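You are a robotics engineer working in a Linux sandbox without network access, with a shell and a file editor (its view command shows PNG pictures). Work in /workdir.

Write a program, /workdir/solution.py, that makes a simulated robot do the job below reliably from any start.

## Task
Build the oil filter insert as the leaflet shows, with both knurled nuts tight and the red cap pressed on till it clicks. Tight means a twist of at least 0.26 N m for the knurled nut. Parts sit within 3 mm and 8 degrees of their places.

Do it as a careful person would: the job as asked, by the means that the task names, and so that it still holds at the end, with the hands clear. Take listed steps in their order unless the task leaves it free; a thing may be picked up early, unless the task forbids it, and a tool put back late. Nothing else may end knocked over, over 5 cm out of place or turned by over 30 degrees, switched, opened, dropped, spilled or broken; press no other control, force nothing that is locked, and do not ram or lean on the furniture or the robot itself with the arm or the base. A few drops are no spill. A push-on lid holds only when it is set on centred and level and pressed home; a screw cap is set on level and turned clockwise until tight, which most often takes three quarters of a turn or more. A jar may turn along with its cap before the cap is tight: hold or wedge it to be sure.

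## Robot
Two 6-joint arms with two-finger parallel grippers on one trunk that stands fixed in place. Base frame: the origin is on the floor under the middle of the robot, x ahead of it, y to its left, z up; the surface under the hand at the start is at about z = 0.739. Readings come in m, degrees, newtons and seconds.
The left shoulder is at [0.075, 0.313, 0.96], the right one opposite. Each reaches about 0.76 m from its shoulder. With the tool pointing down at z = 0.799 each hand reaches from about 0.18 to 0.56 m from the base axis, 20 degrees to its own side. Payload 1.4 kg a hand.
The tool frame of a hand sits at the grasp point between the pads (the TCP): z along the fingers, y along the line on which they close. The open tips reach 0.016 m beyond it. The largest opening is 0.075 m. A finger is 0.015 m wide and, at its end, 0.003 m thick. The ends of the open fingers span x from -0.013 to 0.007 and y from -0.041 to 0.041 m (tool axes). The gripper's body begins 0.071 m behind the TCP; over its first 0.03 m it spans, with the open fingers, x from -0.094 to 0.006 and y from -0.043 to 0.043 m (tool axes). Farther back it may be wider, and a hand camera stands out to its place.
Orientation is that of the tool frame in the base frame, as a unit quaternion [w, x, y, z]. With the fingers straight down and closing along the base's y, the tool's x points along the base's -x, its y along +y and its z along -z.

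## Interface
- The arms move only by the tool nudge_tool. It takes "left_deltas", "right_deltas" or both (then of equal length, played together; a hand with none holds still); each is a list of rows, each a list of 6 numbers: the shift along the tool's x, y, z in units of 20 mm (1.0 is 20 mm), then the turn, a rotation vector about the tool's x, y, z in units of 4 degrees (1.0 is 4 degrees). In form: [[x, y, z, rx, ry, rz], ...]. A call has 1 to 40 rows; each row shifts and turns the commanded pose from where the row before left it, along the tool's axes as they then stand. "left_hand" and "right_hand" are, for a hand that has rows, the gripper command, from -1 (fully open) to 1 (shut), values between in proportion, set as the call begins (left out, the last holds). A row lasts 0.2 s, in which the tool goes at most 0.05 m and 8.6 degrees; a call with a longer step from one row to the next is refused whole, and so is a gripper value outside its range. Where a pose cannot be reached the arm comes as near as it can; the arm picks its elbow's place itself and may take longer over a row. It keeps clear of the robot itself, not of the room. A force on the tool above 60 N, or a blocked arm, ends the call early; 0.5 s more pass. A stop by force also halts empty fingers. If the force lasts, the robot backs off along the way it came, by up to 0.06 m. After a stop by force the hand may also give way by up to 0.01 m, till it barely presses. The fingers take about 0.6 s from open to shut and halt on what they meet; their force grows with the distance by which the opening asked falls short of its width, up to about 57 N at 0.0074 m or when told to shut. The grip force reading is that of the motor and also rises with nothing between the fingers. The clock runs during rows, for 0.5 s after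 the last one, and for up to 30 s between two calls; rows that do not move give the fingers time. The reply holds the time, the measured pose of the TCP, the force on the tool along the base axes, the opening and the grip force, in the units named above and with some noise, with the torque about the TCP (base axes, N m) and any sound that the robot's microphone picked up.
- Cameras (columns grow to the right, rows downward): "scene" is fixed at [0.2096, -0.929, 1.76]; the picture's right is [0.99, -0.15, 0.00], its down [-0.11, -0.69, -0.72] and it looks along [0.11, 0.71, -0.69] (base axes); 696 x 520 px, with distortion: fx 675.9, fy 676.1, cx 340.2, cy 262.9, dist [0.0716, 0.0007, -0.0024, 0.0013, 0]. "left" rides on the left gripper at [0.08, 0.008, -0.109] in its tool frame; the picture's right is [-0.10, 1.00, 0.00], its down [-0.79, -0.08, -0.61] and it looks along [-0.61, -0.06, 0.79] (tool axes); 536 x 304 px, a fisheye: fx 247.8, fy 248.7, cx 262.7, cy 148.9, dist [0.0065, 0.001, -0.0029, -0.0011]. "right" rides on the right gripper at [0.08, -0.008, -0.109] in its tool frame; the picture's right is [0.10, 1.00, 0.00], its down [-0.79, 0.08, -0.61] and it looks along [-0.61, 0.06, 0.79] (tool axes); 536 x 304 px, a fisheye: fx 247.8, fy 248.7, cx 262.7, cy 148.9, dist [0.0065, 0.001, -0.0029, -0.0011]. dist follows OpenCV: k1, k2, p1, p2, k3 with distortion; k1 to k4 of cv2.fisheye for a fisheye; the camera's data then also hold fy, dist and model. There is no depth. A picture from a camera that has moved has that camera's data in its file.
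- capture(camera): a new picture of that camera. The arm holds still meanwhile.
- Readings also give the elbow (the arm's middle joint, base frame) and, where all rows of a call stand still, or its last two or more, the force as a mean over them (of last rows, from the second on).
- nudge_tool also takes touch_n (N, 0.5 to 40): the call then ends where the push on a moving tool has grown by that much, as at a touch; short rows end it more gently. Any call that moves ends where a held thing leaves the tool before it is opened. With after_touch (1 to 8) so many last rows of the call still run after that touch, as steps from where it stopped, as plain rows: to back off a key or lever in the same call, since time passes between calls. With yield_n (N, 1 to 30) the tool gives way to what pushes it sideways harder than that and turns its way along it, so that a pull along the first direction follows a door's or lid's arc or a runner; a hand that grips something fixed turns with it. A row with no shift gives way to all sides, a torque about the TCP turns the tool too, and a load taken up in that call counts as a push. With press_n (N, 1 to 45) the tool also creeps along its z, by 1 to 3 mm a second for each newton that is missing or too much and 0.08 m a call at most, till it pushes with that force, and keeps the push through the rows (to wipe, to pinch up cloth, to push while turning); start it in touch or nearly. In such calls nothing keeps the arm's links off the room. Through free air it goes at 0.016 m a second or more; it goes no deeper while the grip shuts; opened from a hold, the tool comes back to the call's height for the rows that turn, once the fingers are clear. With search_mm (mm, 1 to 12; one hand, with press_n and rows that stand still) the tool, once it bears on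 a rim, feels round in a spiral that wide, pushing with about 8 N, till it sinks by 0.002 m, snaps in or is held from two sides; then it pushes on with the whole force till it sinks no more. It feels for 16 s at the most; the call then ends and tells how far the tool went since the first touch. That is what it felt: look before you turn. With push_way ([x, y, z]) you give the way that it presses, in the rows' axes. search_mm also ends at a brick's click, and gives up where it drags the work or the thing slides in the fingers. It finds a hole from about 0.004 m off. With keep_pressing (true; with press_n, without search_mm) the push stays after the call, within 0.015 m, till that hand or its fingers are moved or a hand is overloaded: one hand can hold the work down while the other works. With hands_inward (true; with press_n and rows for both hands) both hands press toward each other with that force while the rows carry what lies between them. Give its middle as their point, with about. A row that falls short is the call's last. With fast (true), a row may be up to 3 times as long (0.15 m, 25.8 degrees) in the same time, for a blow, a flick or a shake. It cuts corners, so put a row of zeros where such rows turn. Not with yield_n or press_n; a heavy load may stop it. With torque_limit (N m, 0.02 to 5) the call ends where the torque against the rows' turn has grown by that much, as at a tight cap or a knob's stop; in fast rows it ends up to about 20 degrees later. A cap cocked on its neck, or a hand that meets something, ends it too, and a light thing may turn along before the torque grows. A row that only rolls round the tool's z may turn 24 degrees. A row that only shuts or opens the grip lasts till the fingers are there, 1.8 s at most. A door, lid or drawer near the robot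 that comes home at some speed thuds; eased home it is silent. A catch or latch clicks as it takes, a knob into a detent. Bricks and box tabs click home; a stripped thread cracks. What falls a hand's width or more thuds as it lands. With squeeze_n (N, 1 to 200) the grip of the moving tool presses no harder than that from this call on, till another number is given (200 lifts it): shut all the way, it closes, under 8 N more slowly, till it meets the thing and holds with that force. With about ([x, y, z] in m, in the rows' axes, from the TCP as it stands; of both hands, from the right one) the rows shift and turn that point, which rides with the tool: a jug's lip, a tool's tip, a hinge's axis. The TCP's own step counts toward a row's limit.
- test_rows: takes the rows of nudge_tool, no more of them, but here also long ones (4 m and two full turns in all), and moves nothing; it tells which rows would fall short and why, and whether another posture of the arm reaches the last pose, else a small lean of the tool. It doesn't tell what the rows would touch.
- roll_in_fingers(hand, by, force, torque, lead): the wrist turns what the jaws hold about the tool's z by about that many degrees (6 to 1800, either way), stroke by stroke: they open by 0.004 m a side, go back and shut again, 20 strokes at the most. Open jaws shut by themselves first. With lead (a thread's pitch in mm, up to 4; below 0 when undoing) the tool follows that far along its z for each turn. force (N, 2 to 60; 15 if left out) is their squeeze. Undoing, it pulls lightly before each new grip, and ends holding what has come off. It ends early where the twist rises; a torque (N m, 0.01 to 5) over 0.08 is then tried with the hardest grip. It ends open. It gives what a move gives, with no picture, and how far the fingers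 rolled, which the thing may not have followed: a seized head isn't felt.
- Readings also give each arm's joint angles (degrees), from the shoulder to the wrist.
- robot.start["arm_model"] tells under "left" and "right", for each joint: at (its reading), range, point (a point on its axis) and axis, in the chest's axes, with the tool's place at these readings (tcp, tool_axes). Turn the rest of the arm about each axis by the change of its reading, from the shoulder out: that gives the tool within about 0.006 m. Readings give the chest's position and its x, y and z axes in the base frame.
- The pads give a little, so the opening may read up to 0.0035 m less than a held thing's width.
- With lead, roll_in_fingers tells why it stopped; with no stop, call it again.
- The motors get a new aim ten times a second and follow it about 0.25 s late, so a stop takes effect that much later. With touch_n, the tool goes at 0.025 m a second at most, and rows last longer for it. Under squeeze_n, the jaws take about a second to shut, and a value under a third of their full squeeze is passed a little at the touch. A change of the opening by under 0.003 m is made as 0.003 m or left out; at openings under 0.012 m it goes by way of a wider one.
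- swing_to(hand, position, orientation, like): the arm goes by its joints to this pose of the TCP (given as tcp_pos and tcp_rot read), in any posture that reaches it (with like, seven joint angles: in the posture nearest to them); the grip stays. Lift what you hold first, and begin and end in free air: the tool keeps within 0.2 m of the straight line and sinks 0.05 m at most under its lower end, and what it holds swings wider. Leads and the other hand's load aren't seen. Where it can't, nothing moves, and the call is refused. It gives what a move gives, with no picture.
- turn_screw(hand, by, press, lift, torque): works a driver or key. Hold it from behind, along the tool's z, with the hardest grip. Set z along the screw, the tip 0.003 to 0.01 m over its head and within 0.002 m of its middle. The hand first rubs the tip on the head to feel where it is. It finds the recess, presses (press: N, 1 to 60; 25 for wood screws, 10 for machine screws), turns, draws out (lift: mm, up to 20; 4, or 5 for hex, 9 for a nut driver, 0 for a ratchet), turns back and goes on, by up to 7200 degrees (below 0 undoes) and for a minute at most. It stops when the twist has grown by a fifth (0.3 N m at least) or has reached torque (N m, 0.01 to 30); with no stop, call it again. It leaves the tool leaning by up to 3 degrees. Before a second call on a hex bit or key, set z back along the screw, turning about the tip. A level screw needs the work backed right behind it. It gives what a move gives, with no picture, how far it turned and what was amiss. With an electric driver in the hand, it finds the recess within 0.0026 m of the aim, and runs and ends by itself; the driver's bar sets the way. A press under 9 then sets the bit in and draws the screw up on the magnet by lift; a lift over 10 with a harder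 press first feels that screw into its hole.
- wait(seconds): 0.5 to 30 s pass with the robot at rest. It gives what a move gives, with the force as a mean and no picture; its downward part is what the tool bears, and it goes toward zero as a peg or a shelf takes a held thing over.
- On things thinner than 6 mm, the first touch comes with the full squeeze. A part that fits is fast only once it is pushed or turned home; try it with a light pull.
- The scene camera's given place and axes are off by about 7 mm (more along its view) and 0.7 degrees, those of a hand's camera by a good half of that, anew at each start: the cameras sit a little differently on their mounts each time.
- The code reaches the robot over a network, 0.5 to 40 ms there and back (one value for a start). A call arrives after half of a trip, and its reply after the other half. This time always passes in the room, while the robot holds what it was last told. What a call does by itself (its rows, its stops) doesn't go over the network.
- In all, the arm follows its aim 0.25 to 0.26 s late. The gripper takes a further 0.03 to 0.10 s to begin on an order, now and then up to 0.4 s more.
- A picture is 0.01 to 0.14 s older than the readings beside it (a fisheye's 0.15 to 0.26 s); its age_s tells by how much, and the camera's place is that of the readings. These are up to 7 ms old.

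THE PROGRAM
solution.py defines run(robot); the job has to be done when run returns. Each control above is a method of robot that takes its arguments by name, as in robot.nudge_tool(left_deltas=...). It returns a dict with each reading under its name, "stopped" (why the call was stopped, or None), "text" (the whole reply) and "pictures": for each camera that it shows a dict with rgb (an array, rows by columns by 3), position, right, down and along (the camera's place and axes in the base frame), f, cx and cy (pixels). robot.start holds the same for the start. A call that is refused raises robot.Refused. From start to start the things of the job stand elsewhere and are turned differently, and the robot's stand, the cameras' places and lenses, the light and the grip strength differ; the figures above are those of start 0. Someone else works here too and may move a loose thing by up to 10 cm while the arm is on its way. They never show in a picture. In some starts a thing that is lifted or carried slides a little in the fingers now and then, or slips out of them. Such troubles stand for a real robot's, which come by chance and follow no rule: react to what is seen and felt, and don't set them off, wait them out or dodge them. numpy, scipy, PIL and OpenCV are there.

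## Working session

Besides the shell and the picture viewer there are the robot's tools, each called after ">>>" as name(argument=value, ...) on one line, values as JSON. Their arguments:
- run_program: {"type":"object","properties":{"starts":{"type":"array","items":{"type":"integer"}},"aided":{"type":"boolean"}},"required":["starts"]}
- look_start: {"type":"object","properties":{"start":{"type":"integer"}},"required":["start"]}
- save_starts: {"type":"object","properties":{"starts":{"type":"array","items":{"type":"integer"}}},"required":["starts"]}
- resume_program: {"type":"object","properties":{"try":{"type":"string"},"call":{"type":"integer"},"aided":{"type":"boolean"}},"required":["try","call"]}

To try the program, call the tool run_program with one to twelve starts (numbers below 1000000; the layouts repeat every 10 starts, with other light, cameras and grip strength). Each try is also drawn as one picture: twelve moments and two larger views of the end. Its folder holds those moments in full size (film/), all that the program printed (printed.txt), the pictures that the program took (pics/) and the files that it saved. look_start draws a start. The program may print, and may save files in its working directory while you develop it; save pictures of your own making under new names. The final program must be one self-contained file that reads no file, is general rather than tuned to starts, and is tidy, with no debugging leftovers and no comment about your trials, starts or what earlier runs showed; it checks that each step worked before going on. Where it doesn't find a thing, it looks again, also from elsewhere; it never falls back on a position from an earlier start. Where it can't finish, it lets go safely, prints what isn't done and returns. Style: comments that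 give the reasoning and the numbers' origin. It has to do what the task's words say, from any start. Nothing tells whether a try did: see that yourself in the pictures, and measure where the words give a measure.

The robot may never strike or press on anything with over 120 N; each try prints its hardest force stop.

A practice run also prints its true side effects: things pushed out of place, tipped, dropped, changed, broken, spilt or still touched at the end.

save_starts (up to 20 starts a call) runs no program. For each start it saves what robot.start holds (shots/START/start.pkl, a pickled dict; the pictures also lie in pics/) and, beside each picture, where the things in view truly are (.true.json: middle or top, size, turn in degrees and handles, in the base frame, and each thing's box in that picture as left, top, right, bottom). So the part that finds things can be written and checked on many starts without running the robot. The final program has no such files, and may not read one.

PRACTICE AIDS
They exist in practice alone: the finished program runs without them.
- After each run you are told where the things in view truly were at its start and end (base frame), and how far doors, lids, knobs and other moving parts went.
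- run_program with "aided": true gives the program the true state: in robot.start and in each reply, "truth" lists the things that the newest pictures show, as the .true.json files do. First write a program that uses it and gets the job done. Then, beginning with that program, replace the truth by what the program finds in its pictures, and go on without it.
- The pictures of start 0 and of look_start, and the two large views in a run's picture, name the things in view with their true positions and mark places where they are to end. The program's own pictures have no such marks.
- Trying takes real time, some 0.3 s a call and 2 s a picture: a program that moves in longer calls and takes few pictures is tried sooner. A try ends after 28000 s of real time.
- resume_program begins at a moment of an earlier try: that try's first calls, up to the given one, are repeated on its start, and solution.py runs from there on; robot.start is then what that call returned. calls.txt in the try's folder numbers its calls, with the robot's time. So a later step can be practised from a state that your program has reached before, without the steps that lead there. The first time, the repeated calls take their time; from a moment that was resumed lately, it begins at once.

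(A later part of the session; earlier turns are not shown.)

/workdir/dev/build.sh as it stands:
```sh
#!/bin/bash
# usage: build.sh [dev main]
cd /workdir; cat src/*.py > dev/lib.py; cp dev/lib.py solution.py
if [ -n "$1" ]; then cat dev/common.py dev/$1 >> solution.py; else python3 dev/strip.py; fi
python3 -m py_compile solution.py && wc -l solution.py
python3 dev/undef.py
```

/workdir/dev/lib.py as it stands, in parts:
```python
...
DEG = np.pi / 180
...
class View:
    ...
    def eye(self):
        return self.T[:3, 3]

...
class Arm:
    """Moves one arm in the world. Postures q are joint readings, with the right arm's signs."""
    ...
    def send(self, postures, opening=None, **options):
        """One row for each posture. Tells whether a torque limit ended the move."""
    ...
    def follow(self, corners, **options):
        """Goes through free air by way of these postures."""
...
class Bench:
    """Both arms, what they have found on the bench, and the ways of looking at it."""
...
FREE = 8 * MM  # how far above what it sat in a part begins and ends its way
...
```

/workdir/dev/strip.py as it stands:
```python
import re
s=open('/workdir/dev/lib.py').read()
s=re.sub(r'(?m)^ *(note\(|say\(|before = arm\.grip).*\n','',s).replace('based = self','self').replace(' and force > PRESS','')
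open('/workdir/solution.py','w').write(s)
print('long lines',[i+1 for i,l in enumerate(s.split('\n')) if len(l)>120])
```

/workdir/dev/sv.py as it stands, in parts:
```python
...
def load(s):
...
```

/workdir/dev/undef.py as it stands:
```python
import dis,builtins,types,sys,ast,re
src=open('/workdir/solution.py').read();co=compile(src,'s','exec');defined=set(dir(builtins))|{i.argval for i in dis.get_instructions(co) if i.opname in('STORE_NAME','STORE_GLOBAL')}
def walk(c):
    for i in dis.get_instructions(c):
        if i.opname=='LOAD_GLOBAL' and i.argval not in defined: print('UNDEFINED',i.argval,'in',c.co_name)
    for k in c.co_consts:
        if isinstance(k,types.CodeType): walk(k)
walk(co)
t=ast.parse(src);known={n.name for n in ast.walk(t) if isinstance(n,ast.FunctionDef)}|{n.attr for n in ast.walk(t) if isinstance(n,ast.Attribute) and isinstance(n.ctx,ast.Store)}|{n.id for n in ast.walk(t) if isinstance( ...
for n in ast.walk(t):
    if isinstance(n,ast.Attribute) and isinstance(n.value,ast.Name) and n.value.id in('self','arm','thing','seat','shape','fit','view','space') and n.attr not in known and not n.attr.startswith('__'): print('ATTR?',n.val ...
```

```bash
cd /workdir/dev; cat > t102.py <<'E'
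"""RUN lo hi: motion + bush/shaft/plate truth"""
import pickle,sys,numpy as np
from scipy.spatial.transform import Rotation
np.set_printoptions(precision=1,suppress=True,linewidth=200)
run=sys.argv[1];lo,hi=map(int,sys.argv[2:4]);prev={};t0=0
print('==',run)
for n,k,a,r in pickle.load(open('../runs/%s/log.pkl'%run,'rb')):
    if k=='capture': continue
    for h in('left','right'):
        p=np.array(r[h+'_tcp_pos'])*1e3
        if lo<=n<=hi and h+'_deltas' in a:
            rows=np.array(a[h+'_deltas']);w,*x=r[h+'_tcp_rot'];R=Rotation.from_quat([*x,w]).as_matrix()
            T={t['name'].split()[-1][0]:t for t in r['truth'] if t['name'] in('bronze bush','drive shaft','top plate')[:2+(n>400)]}
            print(n,len(rows),'%.1fs'%(r['clock']-t0),'cmd',R@rows[:,:3].sum(0)*20,'got',p-prev[h],'F',np.array(r[h+'_ft_force']),'w%.1f'%(r[h+'_width']*1e3),*['%s%s %.0f'%(k,(np.array(t['centre'])*1e3)%100,t['yaw']) for k,t in T.items()],(r['stopped'] or '')[:18],r.get('heard') or '')
        prev[h]=p
    t0=r['clock']
E
python3 t102.py 059_start74 154 161; python3 t102.py 059_start78 157 163; python3 t102.py 059_start79 157 162; python3 t102.py 058_start62 285 291;python3 t102.py 059_start75 157 163; python3 t102.py 059_start77 521 526; python3 t102.py 059_start81 518 523; python3 -c "
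import pickle
L=pickle.load(open('../runs/059_start74/log.pkl','rb'));print([t for t in L[158][3]['truth'] if 'bush' in t['name'] or 'drive' in t['name']])"
```

```text
== 059_start74
154 4 1.3s cmd [ 1.   1.5 -2.1] got [ 0.3  0.8 -0.6] F [ 0.1  0.2 -2. ] w17.2 b[77. 95. 73.] -97 s[77. 95. 73.] -94  
155 5 1.5s cmd [ -3.4  -4.2 -12.7] got [ -1.5  -2.6 -12.6] F [ 0.7 -0.1 -0.8] w17.2 b[77. 95. 73.] -97 s[76. 95. 60.] -94  
156 5 1.5s cmd [ -0.3  -0.1 -19.1] got [  0.2  -0.6 -18. ] F [ 1.  -0.1  1.1] w17.2 b[77. 95. 73.] -97 s[76. 94. 42.] -94  
157 5 1.5s cmd [ -6.7   4.5 -11. ] got [-0.1  0.6 -0.5] F [-1.3  2.   1.3] w17.2 b[77. 95. 73.] -97 s[76. 94. 42.] -95  
158 4 1.3s cmd [1.8 0.2 2.7] got [ 0.  -0.1  0.1] F [-2.4  1.9 -0.1] w17.2 b[77. 95. 73.] -97 s[77. 95. 42.] -94  
159 4 1.3s cmd [-0.1 -0.7  0. ] got [ 0.2 -0.3  0.1] F [-2.   2.1 -0.4] w17.2 b[77. 95. 73.] -97 s[77. 94. 42.] -94  
160 4 1.1s cmd [0. 0. 0.] got [50.2 11.5 41.2] F [ 6.1  2.1 -1.2] w27.2 b[ 4. 21. 94.] -79 s[17. 15. 95.] -83 stopped in row 2 ( thud
161 9 2.3s cmd [ 2.2 -1.6 43.1] got [-19.3 -10.5  35.2] F [-1.8  0.4 -0.7] w27.2  thud
== 059_start78
157 4 1.3s cmd [ 1.7  2.1 -1.9] got [ 1.   1.3 -1.4] F [-0.4  0.7 -2. ] w17.1 b[10.  1. 76.] 134 s[10.  2. 74.] -92  
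158 5 1.5s cmd [ -0.1  -0.2 -12.1] got [  0.7   0.  -11.1] F [-0.1 -1.1 -1.4] w17.1 b[10.  1. 76.] 134 s[10.  1. 63.] -93  
159 5 1.5s cmd [  1.    1.9 -19. ] got [  1.1   0.6 -17.8] F [ 1.3 -0.2  0.1] w17.1 b[10.  2. 76.] 134 s[11.  2. 45.] -93  
160 5 1.5s cmd [ -6.7   4.2 -11.9] got [-0.4  0.4 -0.7] F [-3.   0.7  1.1] w17.1 b[10.  2. 76.] 134 s[11.  2. 45.] -93  
161 4 1.3s cmd [1.1 0.7 3.8] got [ 6.1 -7.4  9.1] F [-0.3 -1.1  0.4] w17.4 b[11.  3. 77.] 69 s[ 9.  0. 53.] -56  
162 4 0.7s cmd [-0.2 -5.2 -0.5] got [-3.7 -5.  10.6] F [-4.9  2.4 -0.3] w15.6 b[ 4. 94. 93.] 32 s[ 2. 96. 62.] -132 stopped in row 1 ( 
163 31 6.9s cmd [-91.5 392.3  32.1] got [ 35.9 393.3  -1.4] F [ 2.7  0.7 -1.5] w15.0 b[ 5. 99. 76.] 3 s[36. 82. 62.] -82  
== 059_start79
157 4 1.4s cmd [ 2.6  4.2 -1.4] got [ 1.7  2.  -1.1] F [-0.1  1.2 -3.2] w17.3 b[61. 58. 78.] -69 s[61. 57. 76.] -86  
158 4 1.3s cmd [ -0.8  -0.5 -12.3] got [ -0.7   0.  -12.7] F [-1.  -0.1 -1.5] w17.3 b[61. 58. 78.] -69 s[60. 58. 63.] -85  
159 5 1.5s cmd [ -3.4  -3.4 -19.2] got [ -0.5  -1.8 -16.2] F [ 0.9 -1.2  0.1] w17.3 b[61. 58. 78.] -68 s[61. 58. 47.] -85  
160 5 1.5s cmd [ -9.9   6.6 -18.9] got [-0.9 -0.4 -0.9] F [ 0.1  0.5 -0.2] w17.3 b[61. 58. 78.] -68 s[61. 57. 47.] -85  
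161 4 1.7s cmd [-1.1 -1.3  5.8] got [5.7 0.  8.1] F [ 0.3 -0.2  0. ] w17.3 b[61. 59. 78.] 26 s[61. 59. 47.] -72 stopped in row 4 ( 
162 31 6.9s cmd [-142.8  387.8   34.6] got [-46.3 395.9   7.3] F [ 0.8  0.5 -1.9] w16.8 b[57. 53. 78.] 89 s[ 9. 45. 58.] -49  
== 058_start62
285 4 1.3s cmd [ 0.4 -1.1  2.7] got [-0.1 -0.6 -0.5] F [ 1.4 -1.1 -2.3] w17.2 b[64. 69. 70.] -171 s[62. 67. 67.] -178  
286 4 1.4s cmd [1.5 2.1 0.1] got [0.7 1.2 0.6] F [ 0.4 -0.5 -2.4] w17.2 b[64. 69. 70.] -171 s[62. 67. 67.] -179  
287 4 1.3s cmd [ -0.3   1.7 -15.6] got [ 1.2  0.7 -8.3] F [-2.8  0.1 -1.3] w17.2 b[64. 69. 70.] -171 s[64. 68. 59.] -178  
288 5 1.5s cmd [ -0.4   0.4 -19.1] got [ -0.4   0.4 -20.1] F [ 0.5 -0.3 -1.8] w17.2 b[64. 68. 70.] -171 s[63. 68. 39.] -178  
289 5 1.5s cmd [ -8.    4.2 -13.2] got [-0.8 -0.4 -0.6] F [ 0.9 -0.7  1.7] w17.2 b[64. 68. 70.] -171 s[63. 68. 39.] -178  
290 4 1.4s cmd [-1.5 -3.2  6.9] got [-0.8 -1.7  0.4] F [ 1.1  0.6 -2.1] w17.2 b[64. 68. 70.] -171 s[63. 68. 39.] -178  
291 4 1.6s cmd [ 1.1  1.4 -3.9] got [-4.4 -1.  -7.9] F [-0.6  0.  -1. ] w0.0 b[58. 66. 87.] 114 s[94.  8. 45.] -129 stopped in row 4 ( thud
== 059_start75
157 4 1.4s cmd [-0.1  0.3 -2. ] got [ 0.1  0.5 -1. ] F [ 1.2 -1.1 -0.9] w17.2 b[40. 16. 75.] 178 s[39. 17. 73.] 177  
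158 5 1.5s cmd [ -2.4  -3.  -12.5] got [ -0.6  -1.2 -12.1] F [-4.1  1.6 -3.7] w17.2 b[40. 17. 75.] 178 s[39. 17. 61.] 177  
159 5 1.5s cmd [ -0.8  -0.5 -19.3] got [ -0.6  -2.8 -17. ] F [-0.7  1.4  0. ] w17.2 b[40. 16. 75.] -159 s[35. 17. 46.] -129  
160 5 1.6s cmd [ -9.7   5.6 -16.4] got [-0.6  0.6 -2.4] F [ 1.  -0.2  2.3] w17.2 b[39. 17. 75.] -159 s[34. 18. 44.] -129  
161 4 1.3s cmd [ 0.7 -2.5  1.7] got [-0.3 -1.   0.1] F [-2.7  1.5 -0.8] w17.2 b[39. 17. 75.] -159 s[35. 18. 44.] -129  
162 4 1.5s cmd [0. 0. 0.] got [ 0.3  0.4 -0.8] F [-2.   1.1  0.7] w27.0 b[39. 17. 75.] -159 s[39. 16. 44.] -128  
163 9 2.4s cmd [-35.9  17.6  25.7] got [-38.7  19.1  17.9] F [ 2.6 -1.8 -0.8] w27.0 b[39. 17. 75.] -159 s[39. 17. 43.] -128  
== 059_start77
521 4 1.3s cmd [-0.5  1.3 -2.5] got [ 0.2  1.9 -1.9] F [-1.5 -1.7 -2. ] w35.3 b[24. 93. 81.] 30 s[24. 93. 50.] -84 p[23. 95. 33.] 97  
522 5 1.5s cmd [  0.9  -2.  -12. ] got [  0.7  -1.  -10.9] F [ 0.5 -0.1 -1.4] w35.3 b[24. 93. 81.] 30 s[24. 93. 50.] -84 p[23. 94. 22.] 96  
523 6 1.8s cmd [ -1.6   0.8 -28.1] got [  1.6   0.1 -20.3] F [-0.5 -0.3  0.1] w35.3 b[26. 95. 98.] 3 s[25. 95. 67.] -103 p[24. 94.  4.] 96  
524 4 1.3s cmd [-0.1  0.4  0.7] got [-0.4  0.4  0. ] F [-0.1  1.4 -0.3] w35.3 b[26. 95. 98.] 3 s[25. 95. 67.] -103 p[24. 94.  4.] 96  
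525 4 1.4s cmd [ 1.7 -0.5 15. ] got [-0.9 -1.1  2.6] F [-2.6 -1.7 -4.1] w35.3 b[25. 95. 98.] 3 s[24. 94. 66.] -103 p[23. 93.  5.] 96  
526 5 1.5s cmd [-10.3  -7.2 -24.7] got [-0.9  0.7 -2.6] F [ 1.5  2.  -0.1] w35.3 b[25. 95. 98.] 3 s[24. 94. 66.] -103 p[23. 93.  4.] 96  
== 059_start81
518 4 1.3s cmd [ 0.2 -0.9 -9.4] got [ 0.3 -0.9 -5.7] F [-1.4 -0.9 -1.8] w34.9 b[87. 99. 72.] -116 s[87. 99. 40.] 176 p[87.  0. 21.] -94  
519 4 1.3s cmd [ -0.6   0.6 -11.5] got [ -1.1  -0.9 -15.4] F [ 2.4  1.7 -1.8] w34.9 b[87. 99. 72.] -116 s[87. 99. 41.] 176 p[86. 99.  6.] -94  
520 6 1.8s cmd [ -2.3   2.6 -28.1] got [  1.    2.9 -20.8] F [-0.2 -0.4 -0.8] w34.9 b[87. 99. 72.] -116 s[87. 99. 41.] 176 p[88.  0. 85.] -94  
521 5 1.5s cmd [-12.3  -6.7 -24.2] got [-1.   0.  -1.4] F [-0.4 -0.8  0.1] w35.2 b[87. 99. 73.] 16 s[88. 99. 43.] 136 p[87.  0. 85.] -93  
522 4 0.7s cmd [-2.6  0.4  5.1] got [13.3  6.7 64.8] F [  4.3   3.2 -13. ] w0.0 b[44. 22. 24.] 179 s[55. 90. 31.] 75 p[ 3. 44.  3.] -159 stopped in row 1 ( thud, thud, thud, thud
523 34 7.4s cmd [-510.  -359.8   45. ] got [-280.1 -505.4   85.9] F [ 1.3 -0.8  1.6] w0.0 b[95. 35. 12.] 25 s[52. 35.  4.] 98 p[23. 47. 45.] -152  thud, thud, thud
[{'name': 'bronze bush', 'centre': [0.477, -0.005, 0.773], 'size': [0.036, 0.036, 0.029], 'yaw': -97.0, 'tilt': 0, 'foot_top_z': [0.759, 0.788]}, {'name': 'drive shaft', 'centre': [0.477, -0.006, 0.842], 'size': [0.024, 0.024, 0.161], 'yaw': -94.0, 'tilt': 0, 'foot_top_z': [0.762, 0.923]}]
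```

```bash
cd /workdir
cat dev/main_h.py dev/rec.py; cat > dev/main_j.py <<'E'
def run(robot):
    a=Arm(robot,'left',Bench.FIRST_GUESS)
    q0=np.array([0,35,60,50,90,0])*DEG
    a.follow([q0])
    for j in range(6):
        out=[]
        for rest,step in ((0,3),(1,3),(2,3),(0,1.5),(1,1.5)):
            res=[]
            for s in (1,-1):
                rows=[a.aim+np.eye(6)[j]*(-s)*step*DEG*k for k in (1,2,3)]
                a.send(rows+rows[-1:]*rest);m=a.motors;a.rest(4);res.append((a.motors-m)*-s/DEG)
            out.append('r%d s%.1f '%(rest,step)+' '.join('%.2f'%r[j] for r in res)+(' all'+str((np.mean(res,0)*100).round()) if rest==0 and step==3 else ''))
        print(j,' | '.join(out))
E
dev/build.sh main_j.py
```

```text
def run(robot):
    try: exec(open('/workdir/tmp/exp.py').read(),dict(globals(),robot=robot))
    except Trouble as e: say('trouble',e)
import pickle,time,numpy as np
class Rec:
    """proxy that counts and logs the calls"""
    def __init__(s,robot,n=0): s._r=robot;s.start=robot.start;s.Refused=robot.Refused;s.n=n;s.log=[]
    def __getattr__(s,k):
        if k.startswith('_'): raise AttributeError(k)
        f=getattr(s._r,k)
        def call(**a):
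            r=f(**a);s.n+=1
            s.log.append((s.n,k,a,{x:y for x,y in r.items() if x!='pictures'}));return r
        return call
2231 solution.py
ATTR? fit any 1717
```

>>> run_program(starts=[74], aided=true)

```text
start 74: the program ran to its end; ended at 160 s after 121 calls; force stops 0; side effects: none; picture: runs/060_start74/film.png
truly, at the start (base frame, m): filter candle middle [0.325, 0.239, 0.807], turned -107.0 degrees; filter candle middle [0.378, 0.223, 0.807], turned -107.0 degrees; filter candle middle [0.308, 0.186, 0.807], turned -107.0 degrees; filter candle middle [0.362, 0.169, 0.807], turned -107.0 degrees; filter candle middle [0.452, -0.162, 0.807], turned -92.0 degrees; filter candle middle [0.508, -0.164, 0.807], turned -92.0 degrees; filter candle middle [0.45, -0.218, 0.807], turned -92.0 degrees; filter candle middle [0.506, -0.22, 0.807], turned -92.0 degrees; distance tube middle [0.415, 0.426, 0.818], turned -75.0 degrees; distance tube middle [0.444, 0.314, 0.818], turned -75.0 degrees; bronze bush middle [0.561, 0.118, 0.75], turned -82.0 degrees; drive shaft middle [0.43, 0.37, 0.822], turned -75.0 degrees; top plate middle [0.439, -0.354, 0.747], turned -99.0 degrees; gear wheel middle [0.305, -0.095, 0.743], turned -133.0 degrees; retaining cap middle [0.326, 0.014, 0.743], turned -164.0 degrees; knurled nut middle [0.303, -0.349, 0.744], turned 39.0 degrees
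truly, at the end (base frame, m): filter candle middle [0.325, 0.239, 0.807], turned -107.0 degrees; filter candle middle [0.378, 0.223, 0.807], turned -107.0 degrees; filter candle middle [0.308, 0.186, 0.807], turned -107.0 degrees; filter candle middle [0.362, 0.169, 0.807], turned -107.0 degrees; filter candle middle [0.452, -0.162, 0.807], turned -92.0 degrees; filter candle middle [0.508, -0.164, 0.807], turned -92.0 degrees; filter candle middle [0.45, -0.218, 0.807], turned -92.0 degrees; filter candle middle [0.506, -0.22, 0.807], turned -92.0 degrees; distance tube middle [0.415, 0.426, 0.818], turned -75.0 degrees; distance tube middle [0.444, 0.314, 0.818], turned -75.0 degrees; bronze bush middle [0.561, 0.118, 0.75], turned -82.0 degrees; drive shaft middle [0.43, 0.37, 0.822], turned -75.0 degrees; top plate middle [0.439, -0.354, 0.747], turned -99.0 degrees; gear wheel middle [0.305, -0.095, 0.743], turned -133.0 degrees; retaining cap middle [0.326, 0.014, 0.743], turned -164.0 degrees; knurled nut middle [0.303, -0.349, 0.744], turned 39.0 degrees
0 r0 s3.0 0.00 0.12 all[ 6.  0. -3. -1.  4. -0.] | r1 s3.0 0.07 -0.07 | r2 s3.0 -0.00 -0.01 | r0 s1.5 -0.04 -0.02 | r1 s1.5 -0.01 -0.03
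1 r0 s3.0 -0.03 0.12 all[ 9.  5. -1. -7.  2.  1.] | r1 s3.0 -0.01 -0.01 | r2 s3.0 -0.00 0.00 | r0 s1.5 0.02 0.01 | r1 s1.5 -0.04 0.03
2 r0 s3.0 0.02 -0.13 all[-5.  6. -6. 13. -8. -3.] | r1 s3.0 0.00 0.01 | r2 s3.0 -0.00 0.00 | r0 s1.5 0.05 0.02 | r1 s1.5 -0.00 -0.01
3 r0 s3.0 0.01 -0.04 all[-2. -2. 10. -1. -3.  2.] | r1 s3.0 -0.00 -0.00 | r2 s3.0 -0.00 0.00 | r0 s1.5 0.02 0.10 | r1 s1.5 0.00 0.00
4 r0 s3.0 -0.04 -0.00 all[ 0. -1. -0. -1. -2.  1.] | r1 s3.0 -0.00 -0.02 | r2 s3.0 0.01 0.00 | r0 s1.5 -0.00 -0.04 | r1 s1.5 -0.00 0.00
5 r0 s3.0 -0.01 -0.03 all[-4.  3. -1. -1.  1. -2.] | r1 s3.0 0.00 0.00 | r2 s3.0 -0.00 0.00 | r0 s1.5 0.05 0.00 | r1 s1.5 -0.03 -0.04
```

```bash
cd /workdir && ls src dev | head -200 && wc -l src/*.py && cat dev/build.sh
```

```text
dev:
__pycache__
build.sh
bundle.py
cases.py
ck.py
common.py
devbot.py
e1.py
ed.py
errfit.py
ev.py
fake.py
fing.py
fit1.py
fit2.py
fit3.py
kin.py
lg.py
lib.py
logs.py
main_a.py
main_b.py
main_c.py
main_close.py
main_d.py
main_e.py
main_f.py
main_g.py
main_h.py
main_i.py
main_j.py
main_survey.py
mc.py
mont.py
plot.py
rec.py
show.py
stocks.py
stray.py
stray2.py
strip.py
supports.py
sv.py
t1.py
t10.py
t100.py
t101.py
t102.py
t11.py
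t12.py
t13.py
t14.py
t15.py
t16.py
t17.py
t18.py
t19.py
t2.py
t20.py
t21.py
t22.py
t23.py
t24.py
t25.py
t26.py
t27.py
t28.py
t29.py
t3.py
t30.py
t31.py
t32.py
t33.py
t34.py
t35.py
t36.py
t37.py
t38.py
t39.py
t4.py
t40.py
t41.py
t42.py
t43.py
t44.py
t45.py
t46.py
t47.py
t48.py
t49.py
t5.py
t50.py
t51.py
t52.py
t53.py
t54.py
t55.sh
t56.py
t57.py
t58.py
t59.py
t6.py
t60.py
t61.py
t62.py
t63.py
t64.py
t65.py
t66.py
t67.py
t68.py
t69.py
t7.py
t70.py
t71.py
t72.py
t73.py
t74.py
t75.py
t76.py
t77.py
t78.py
t79.py
t8.py
t80.py
t81.py
t82.py
t83.py
t84.py
t85.py
t86.py
t87.py
t88.py
t89.py
t9.py
t90.py
t91.py
t92.py
t93.py
texts.py
undef.py

src:
a_basics.py
b_vision.py
c_parts.py
d_hand.py
e_model.py
f_arm.py
g_space.py
h_a_search.py
h_bench.py
i_plan.py
j_job.py
k_job.py
   179 src/a_basics.py
   277 src/b_vision.py
   210 src/c_parts.py
    49 src/d_hand.py
   118 src/e_model.py
   211 src/f_arm.py
   118 src/g_space.py
   101 src/h_a_search.py
   414 src/h_bench.py
    82 src/i_plan.py
   246 src/j_job.py
   167 src/k_job.py
  2172 total
#!/bin/bash
# usage: build.sh [dev main]
cd /workdir; cat src/*.py > dev/lib.py; cp dev/lib.py solution.py
if [ -n "$1" ]; then cat dev/common.py dev/$1 >> solution.py; else python3 dev/strip.py; fi
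python3 -m py_compile solution.py && wc -l solution.py
python3 dev/undef.py
```

```bash
cd /workdir && cat src/j_job.py
```

```text
# ---------------------------------------------------------------- moving parts

class Handling(Bench):
    """Takes a part from where it is and sets it in a place."""

    def __init__(self, robot):
        super().__init__(robot)
        self.tried = []  # the tool's pose at each grasp so far; where a second is needed, another is better

    def plan(self, things, seat, gaps=(WIDE, NARROW)):
        """The first move of the best way to get one of the things into the seat: thing, arm, grasp
        index and place. Where no grasp suits both ends, it is set down and taken anew in between."""
        def rate(thing, gap=gaps[0]):
            tools = thing.T @ grasp_poses(thing.shape)
            stale = sum(0.5 * np.exp(-((tools - T) ** 2 @ [4, 4, 4, 3000]).sum(-1)) for T in self.tried)
            return [stale + rate_grasps(Space(arm, self.posts(arm, [thing])), thing, gap) for arm in self.arms]

        def best_move(taking):
            moves = [(np.inf,)]
            for place, (onward, leaving) in goals.items():
                for arm, *costs in zip(self.arms, taking, leaving):
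                    cost, index = best_grasp(seat.shape, *costs)
                    moves.append((cost + onward, arm, index, place))
            return min(moves, key=lambda move: move[0])

        starts, goals, stops = {thing: rate(thing) for thing in things}, {seat: (0, rate(seat, gaps[1]))}, None
        for _ in range(4):
            thing = min(starts, key=lambda thing: best_move(starts[thing])[0])
            cost, *move = best_move(starts[thing])
            if cost < np.inf:
                return thing, *move
            stops = stops or {stop: rate(stop) for stop in self.stopovers(thing)}
            goals = {stop: (best_move(costs)[0], costs) for stop, costs in stops.items()}
        if PINCH in gaps:
            raise Trouble(f"no hand can bring a {seat.shape.name} to its place")
        return self.plan(things, seat, (PINCH, PINCH))

    def roomy_spots(self):
        """The spot with the most room in each third of the bench's near half."""
        spots = grid(np.arange(-0.18, 0.02, 0.01), np.arange(-0.39, 0.39, 0.01), [0.0]).reshape(-1, 3, 26, 3)
        posts = np.vstack([t.shape.posts(t.T) for t in self.standing()])
        return [third[post_gaps(third, np.array([60 * MM]), posts).min(1).argmax(), 0]
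                for third in spots.swapaxes(0, 1).reshape(3, -1, 1, 3)]

    def stopovers(self, thing):
        """Free places for a thing: empty slots, and every steady way of resting on the roomy spots."""
        shape = thing.shape
        # So near the bench the hand tips by 85 degrees at most; from 102 a part falls onto its side by itself.
        rests = shape.rests + [shape.resting(102 * DEG)] * bool(thing.T[2, 2] < -0.9)
        places = [Thing(shape, upright(spot, yaw) @ rest) for spot in self.roomy_spots() for rest in rests
                  for yaw in np.arange(0, 360, 45 if abs(rest[2, 2]) < 0.9 or shape.period else 360) * DEG]
        return ([slot for slot in self.slots if slot.shape is shape and slot not in self.things]
                + [place for place in places if place.middle[2] < 30 * MM and self.elbow_room(place) > 12 * MM])

    def confirm(self, arm, thing, reach):
        """Where a new picture shows the thing, which has to be within reach of where it was noted."""
        fit = self.locate(thing, [arm.look()], level_shifts(reach), NEAR)
        note('seen', offset(fit.T, thing.T), int(fit.support * 100))
        if fit.support < SEEN:
            raise Trouble(f"the {thing.shape.name} is not where it should be")
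        return fit.T

    def grasp(self, arm, thing, index):
        """Shuts the fingers on a thing where it is."""
        shape = thing.shape
        grasp, width = grasp_poses(shape)[index], shape.width_at(shape.holds[index[0]])
        self.tried.append(thing.T @ grasp)
        self.stand_aside(self.other(arm))
        room = self.space(arm, [thing]).gaps(arm.model.joints(thing.T @ grasp[None])[0], width)[0, :-3].min()
        self.go_near(arm, thing.T @ grasp, width + 2 * np.clip(room, PINCH, WIDE))
        thing.T = self.confirm(arm, thing, 8 * MM)
        arm.approach(thing.T @ grasp, (14, 5))
        note('at', offset(arm.tool, thing.T @ grasp))
        if norm(offset(arm.tool, thing.T @ grasp)[:3]) > 4.5 * MM:
            raise Trouble(f"something keeps the hand from the {shape.name}")
        arm.rest(6, opening=0)
        if abs(arm.width + 1.2 * MM - width) > 3 * MM:  # the pads give by about 1.2 mm
            raise Trouble(f"the fingers missed the {shape.name}")
        arm.held, arm.grip = thing, inv(arm.tool) @ thing.T
        arm.grip[1, 3] -= point(arm.grip, grasp[2, 3] * EZ)[1]  # the fingers centre what they hold

    def go_near(self, arm, T, opening):
        self.go(arm, arm.model.joints(way_out(self.space(arm), T, opening))[0], opening)

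    def lift(self, arm, place, step, spare=FREE):
        """Raises the held thing straight up till a picture shows that it is free of the place."""
        level = place.place[2] + place.depth + spare
        for _ in range(4):
            arm.glide(shifted(arm.target, max(level + 3 * MM - arm.carried[2, 3], 0) * EZ), step)
            self.check_grip(arm)
            if arm.carried[2, 3] > level - 3 * MM:
                return
        raise Trouble(f"the {arm.held.shape.name} does not come free")

    def check_grip(self, arm):
        """Sees how the held thing sits in the fingers. It may have slid, and swung between the pads."""
        view = arm.look()
        based = self.sight_base(arm, view)
        shape, columns = arm.held.shape, self.columns([arm.held])
        pivot = pose(inv(arm.grip)[:3, 3])
        outline = lambda view, T: shape.outline(view, T @ inv(pivot), columns)
        prior = belief([MM, 0.7 * MM, MM], np.array([0.7, 1.2, 0.7]) * DEG, arm.tool[:3, :3])
        expected = arm.carried @ pivot
        fit = Fit([view], outline, expected, prior)
        for swings in ([0], np.arange(-15, 16, 1.5)):
            slide, swing = grid(np.arange(-min(shape.height / 2, 65 * MM), 12 * MM, 0.7 * MM), swings).T
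            poses = pose(expected[:3, 3] + np.outer(slide, expected[:3, 2]),
                         arm.tool[:3, :3] @ turn(1, swing * DEG) @ arm.grip[:3, :3])
            other = Fit([view], outline, best_pose([view], outline, expected, poses)[0], prior)
            fit = other if other.support > fit.support + 0.05 else fit
        before = arm.grip
        note('grip', offset(inv(arm.tool) @ fit.T @ inv(pivot), before), int(fit.support * 100), 'B' * based)
        if fit.support < 0.85 * SEEN:  # the dark fingers and their shadow swallow some of its edges
            raise Trouble(f"the {shape.name} does not sit right in the fingers")
        arm.grip = inv(arm.tool) @ fit.T @ inv(pivot)

    def put(self, arm, place):
        """Sets the held thing in its place. Where it does not enter, it is tried on a spiral out to 4 mm."""
        for k in range(10):
            goal = self.line_up(arm, place, turn(2, 2.4 * k)[:, 0] * np.sqrt(k) * 1.3 * MM)
            try:
                seated = self.lower(arm, goal, place)
            except Trouble:
                if arm.held:
                    self.lift(arm, place, BRISK, 30 * MM)  # what is under it may have been jolted up
                raise
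            if seated:
                self.settle(arm, goal)
                self.things.remove(arm.held)
                self.things.append(place)
                place.T, arm.held = pose(place.place, goal[:3, :3]), place
                return
            self.lift(arm, place, BRISK)
        raise Trouble(f"the {place.shape.name} does not go in")

    def line_up(self, arm, place, shift):
        """Brings the held thing over its place, and anew if pictures from there call for another pose."""
        for _ in range(3):
            goal, noted = self.bring(arm, shifted(place.T, shift), place.depth), place.T
            planned = goal @ inv(arm.grip)
            self.check_grip(arm)
            if place.shape is GEAR and place in self.seats:
                self.sight_square(arm.look())
            goal = moved(goal, offset(place.T, noted))
            change = offset(goal @ inv(arm.grip), planned)
            if norm(change[:3]) < 3 * MM and norm(change[3:]) < 2.5 * DEG:
                break
        return goal

    def bring(self, arm, T, depth):
        """Carries the held thing to above T, or a like pose that suits the hand better; returns that."""
        shape = arm.held.shape
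        goals = T @ pose(R=turn(2, np.arange(0, 2 * np.pi - 1e-6, shape.period or 5 * DEG)))
        tools = goals @ inv(arm.grip)
        space = Space(arm, self.posts(arm), loaded=False)
        cost = rate_poses(space, tools, depth + FREE, arm.width + 2 * NARROW, 3 * MM)
        if cost.min() == np.inf:
            raise Trouble(f"the {shape.name} is held so that it cannot be set in")
        # It arrives as high as the arm reaches, in case it has slid on the way.
        q, room = arm.model.joints(shifted(tools[cost.argmin()], np.outer(depth + FREE + np.arange(0, 25, 4) * MM, EZ)))
        self.go(arm, q[room >= min(room[0], 2 * DEG)][-1])
        return goals[cost.argmin()]

    def lower(self, arm, goal, place):
        """Lets the held thing down to goal, and tells if it got there. A short first stride shows
        whether it enters. All strides are brisk, since the loose shaft leaps if it is scraped for long."""
        above = lambda height: shifted(goal, height * EZ) @ inv(arm.grip)
        level = lambda: arm.carried[2, 3] - goal[2, 3]
        arm.approach(above(place.mouth + 3 * MM), ((place.depth - place.mouth) / MM + 6, 4, 2), EZ)
        note('hover', offset(arm.carried, goal))
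        weight, aimed = arm.load, place.mouth - 9 * MM
        while True:
            expected = max(min(level() - 6 * MM, place.mouth - 4 * MM), 3 * MM)
            arm.glide(above(aimed if aimed > 4 * MM else -2 * MM), BRISK)
            if level() > expected:
                # A light push helps it over a chamfer or past friction, but not past a flat rim.
                note('caught', offset(arm.carried, goal))
                arm.glide(above(level() - 2 * MM), BRISK)
                arm.bear(weight - 3, 2)
                arm.load = weight
            if not 3 * MM < level() <= expected:
                break
            aimed = level() - 2 * BRISK
        if 4 * MM < level() < place.mouth - 4 * MM:
            self.check_grip(arm)  # it may have slid down ahead of the fingers
        note('end', offset(arm.carried, goal))
        return level() < 6 * MM  # no seat has a ledge that low

    def settle(self, arm, goal):
        """Hands the weight over to the seat, or the soft wrist would spring up, and sets the thing
        straight: a tall one that is let go a degree off plumb rocks and may jump out."""
        arm.bear(0, 2)
        aim = pose(arm.carried[:3, 3] - MM * EZ, goal[:3, :3])
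        arm.glide(aim @ inv(arm.grip), BRISK)
        for _ in range(5):
            askew = np.cross(arm.carried[:3, 2], goal[:3, 2])
            say(' askew %.2f' % (norm(askew) / DEG), end='')
            if norm(askew) * arm.held.shape.height < 0.6 * MM:
                break
            aim = moved(aim, np.r_[0, 0, 0, 0.7 * askew])
            arm.glide(aim @ inv(arm.grip))

    def let_go(self, arm):
        """Lets the held thing go, and sees that it stays in its place, or how it comes to lie on the bench."""
        thing, arm.held = arm.held, None
        self.withdraw(arm)
        if thing.depth:
            self.confirm(arm, thing, 2 * MM)
        elif not self.examine(thing):
            raise Trouble(f"the {thing.shape.name} has rolled off")

    def withdraw(self, arm):
        """Opens the fingers, if they are shut, and takes the hand a little way off."""
        if arm.load:
            arm.bear(0, 3)
        if arm.opening == 0:
            arm.rest(4, opening=min(arm.width + 2 * NARROW + 2 * MM, OPEN))
        arm.glide(way_out(self.space(arm), arm.tool, arm.opening))

    def set_aside(self, arm):
        """Lets the held thing down on a roomy spot just as it hangs. It has to be looked for anew."""
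        stand = arm.model.stand[:3, 3]
        spot = min(self.roomy_spots(), key=lambda spot: abs(spot[1] - stand[1]))
        T = pose(spot, attitude(np.arctan2(spot[1] - stand[1], spot[0] - stand[0]), 20 * DEG))
        centres, radii = arm.balls(arm.model.joints(T)[0], arm.width)
        T = shifted(T, -(centres[:, 2] - radii).min() * EZ)
        self.go(arm, arm.model.joints(shifted(T, 30 * MM * EZ))[0])
        arm.glide(T, 4 * MM)
        self.things.remove(arm.held)
        arm.held = None
        self.withdraw(arm)

    def free_hands(self):
        """Puts back what a hand holds, and takes both hands off the work."""
        for arm in self.arms:
            if arm.held:
                with contextlib.suppress(Trouble):
                    if arm.held not in self.seats:
                        self.put(arm, arm.held)
                    self.let_go(arm)
            if arm.held:
                self.set_aside(arm)
            elif self.space(arm).clearance(arm.q, arm.width) < 8 * MM:
                self.withdraw(arm)
```

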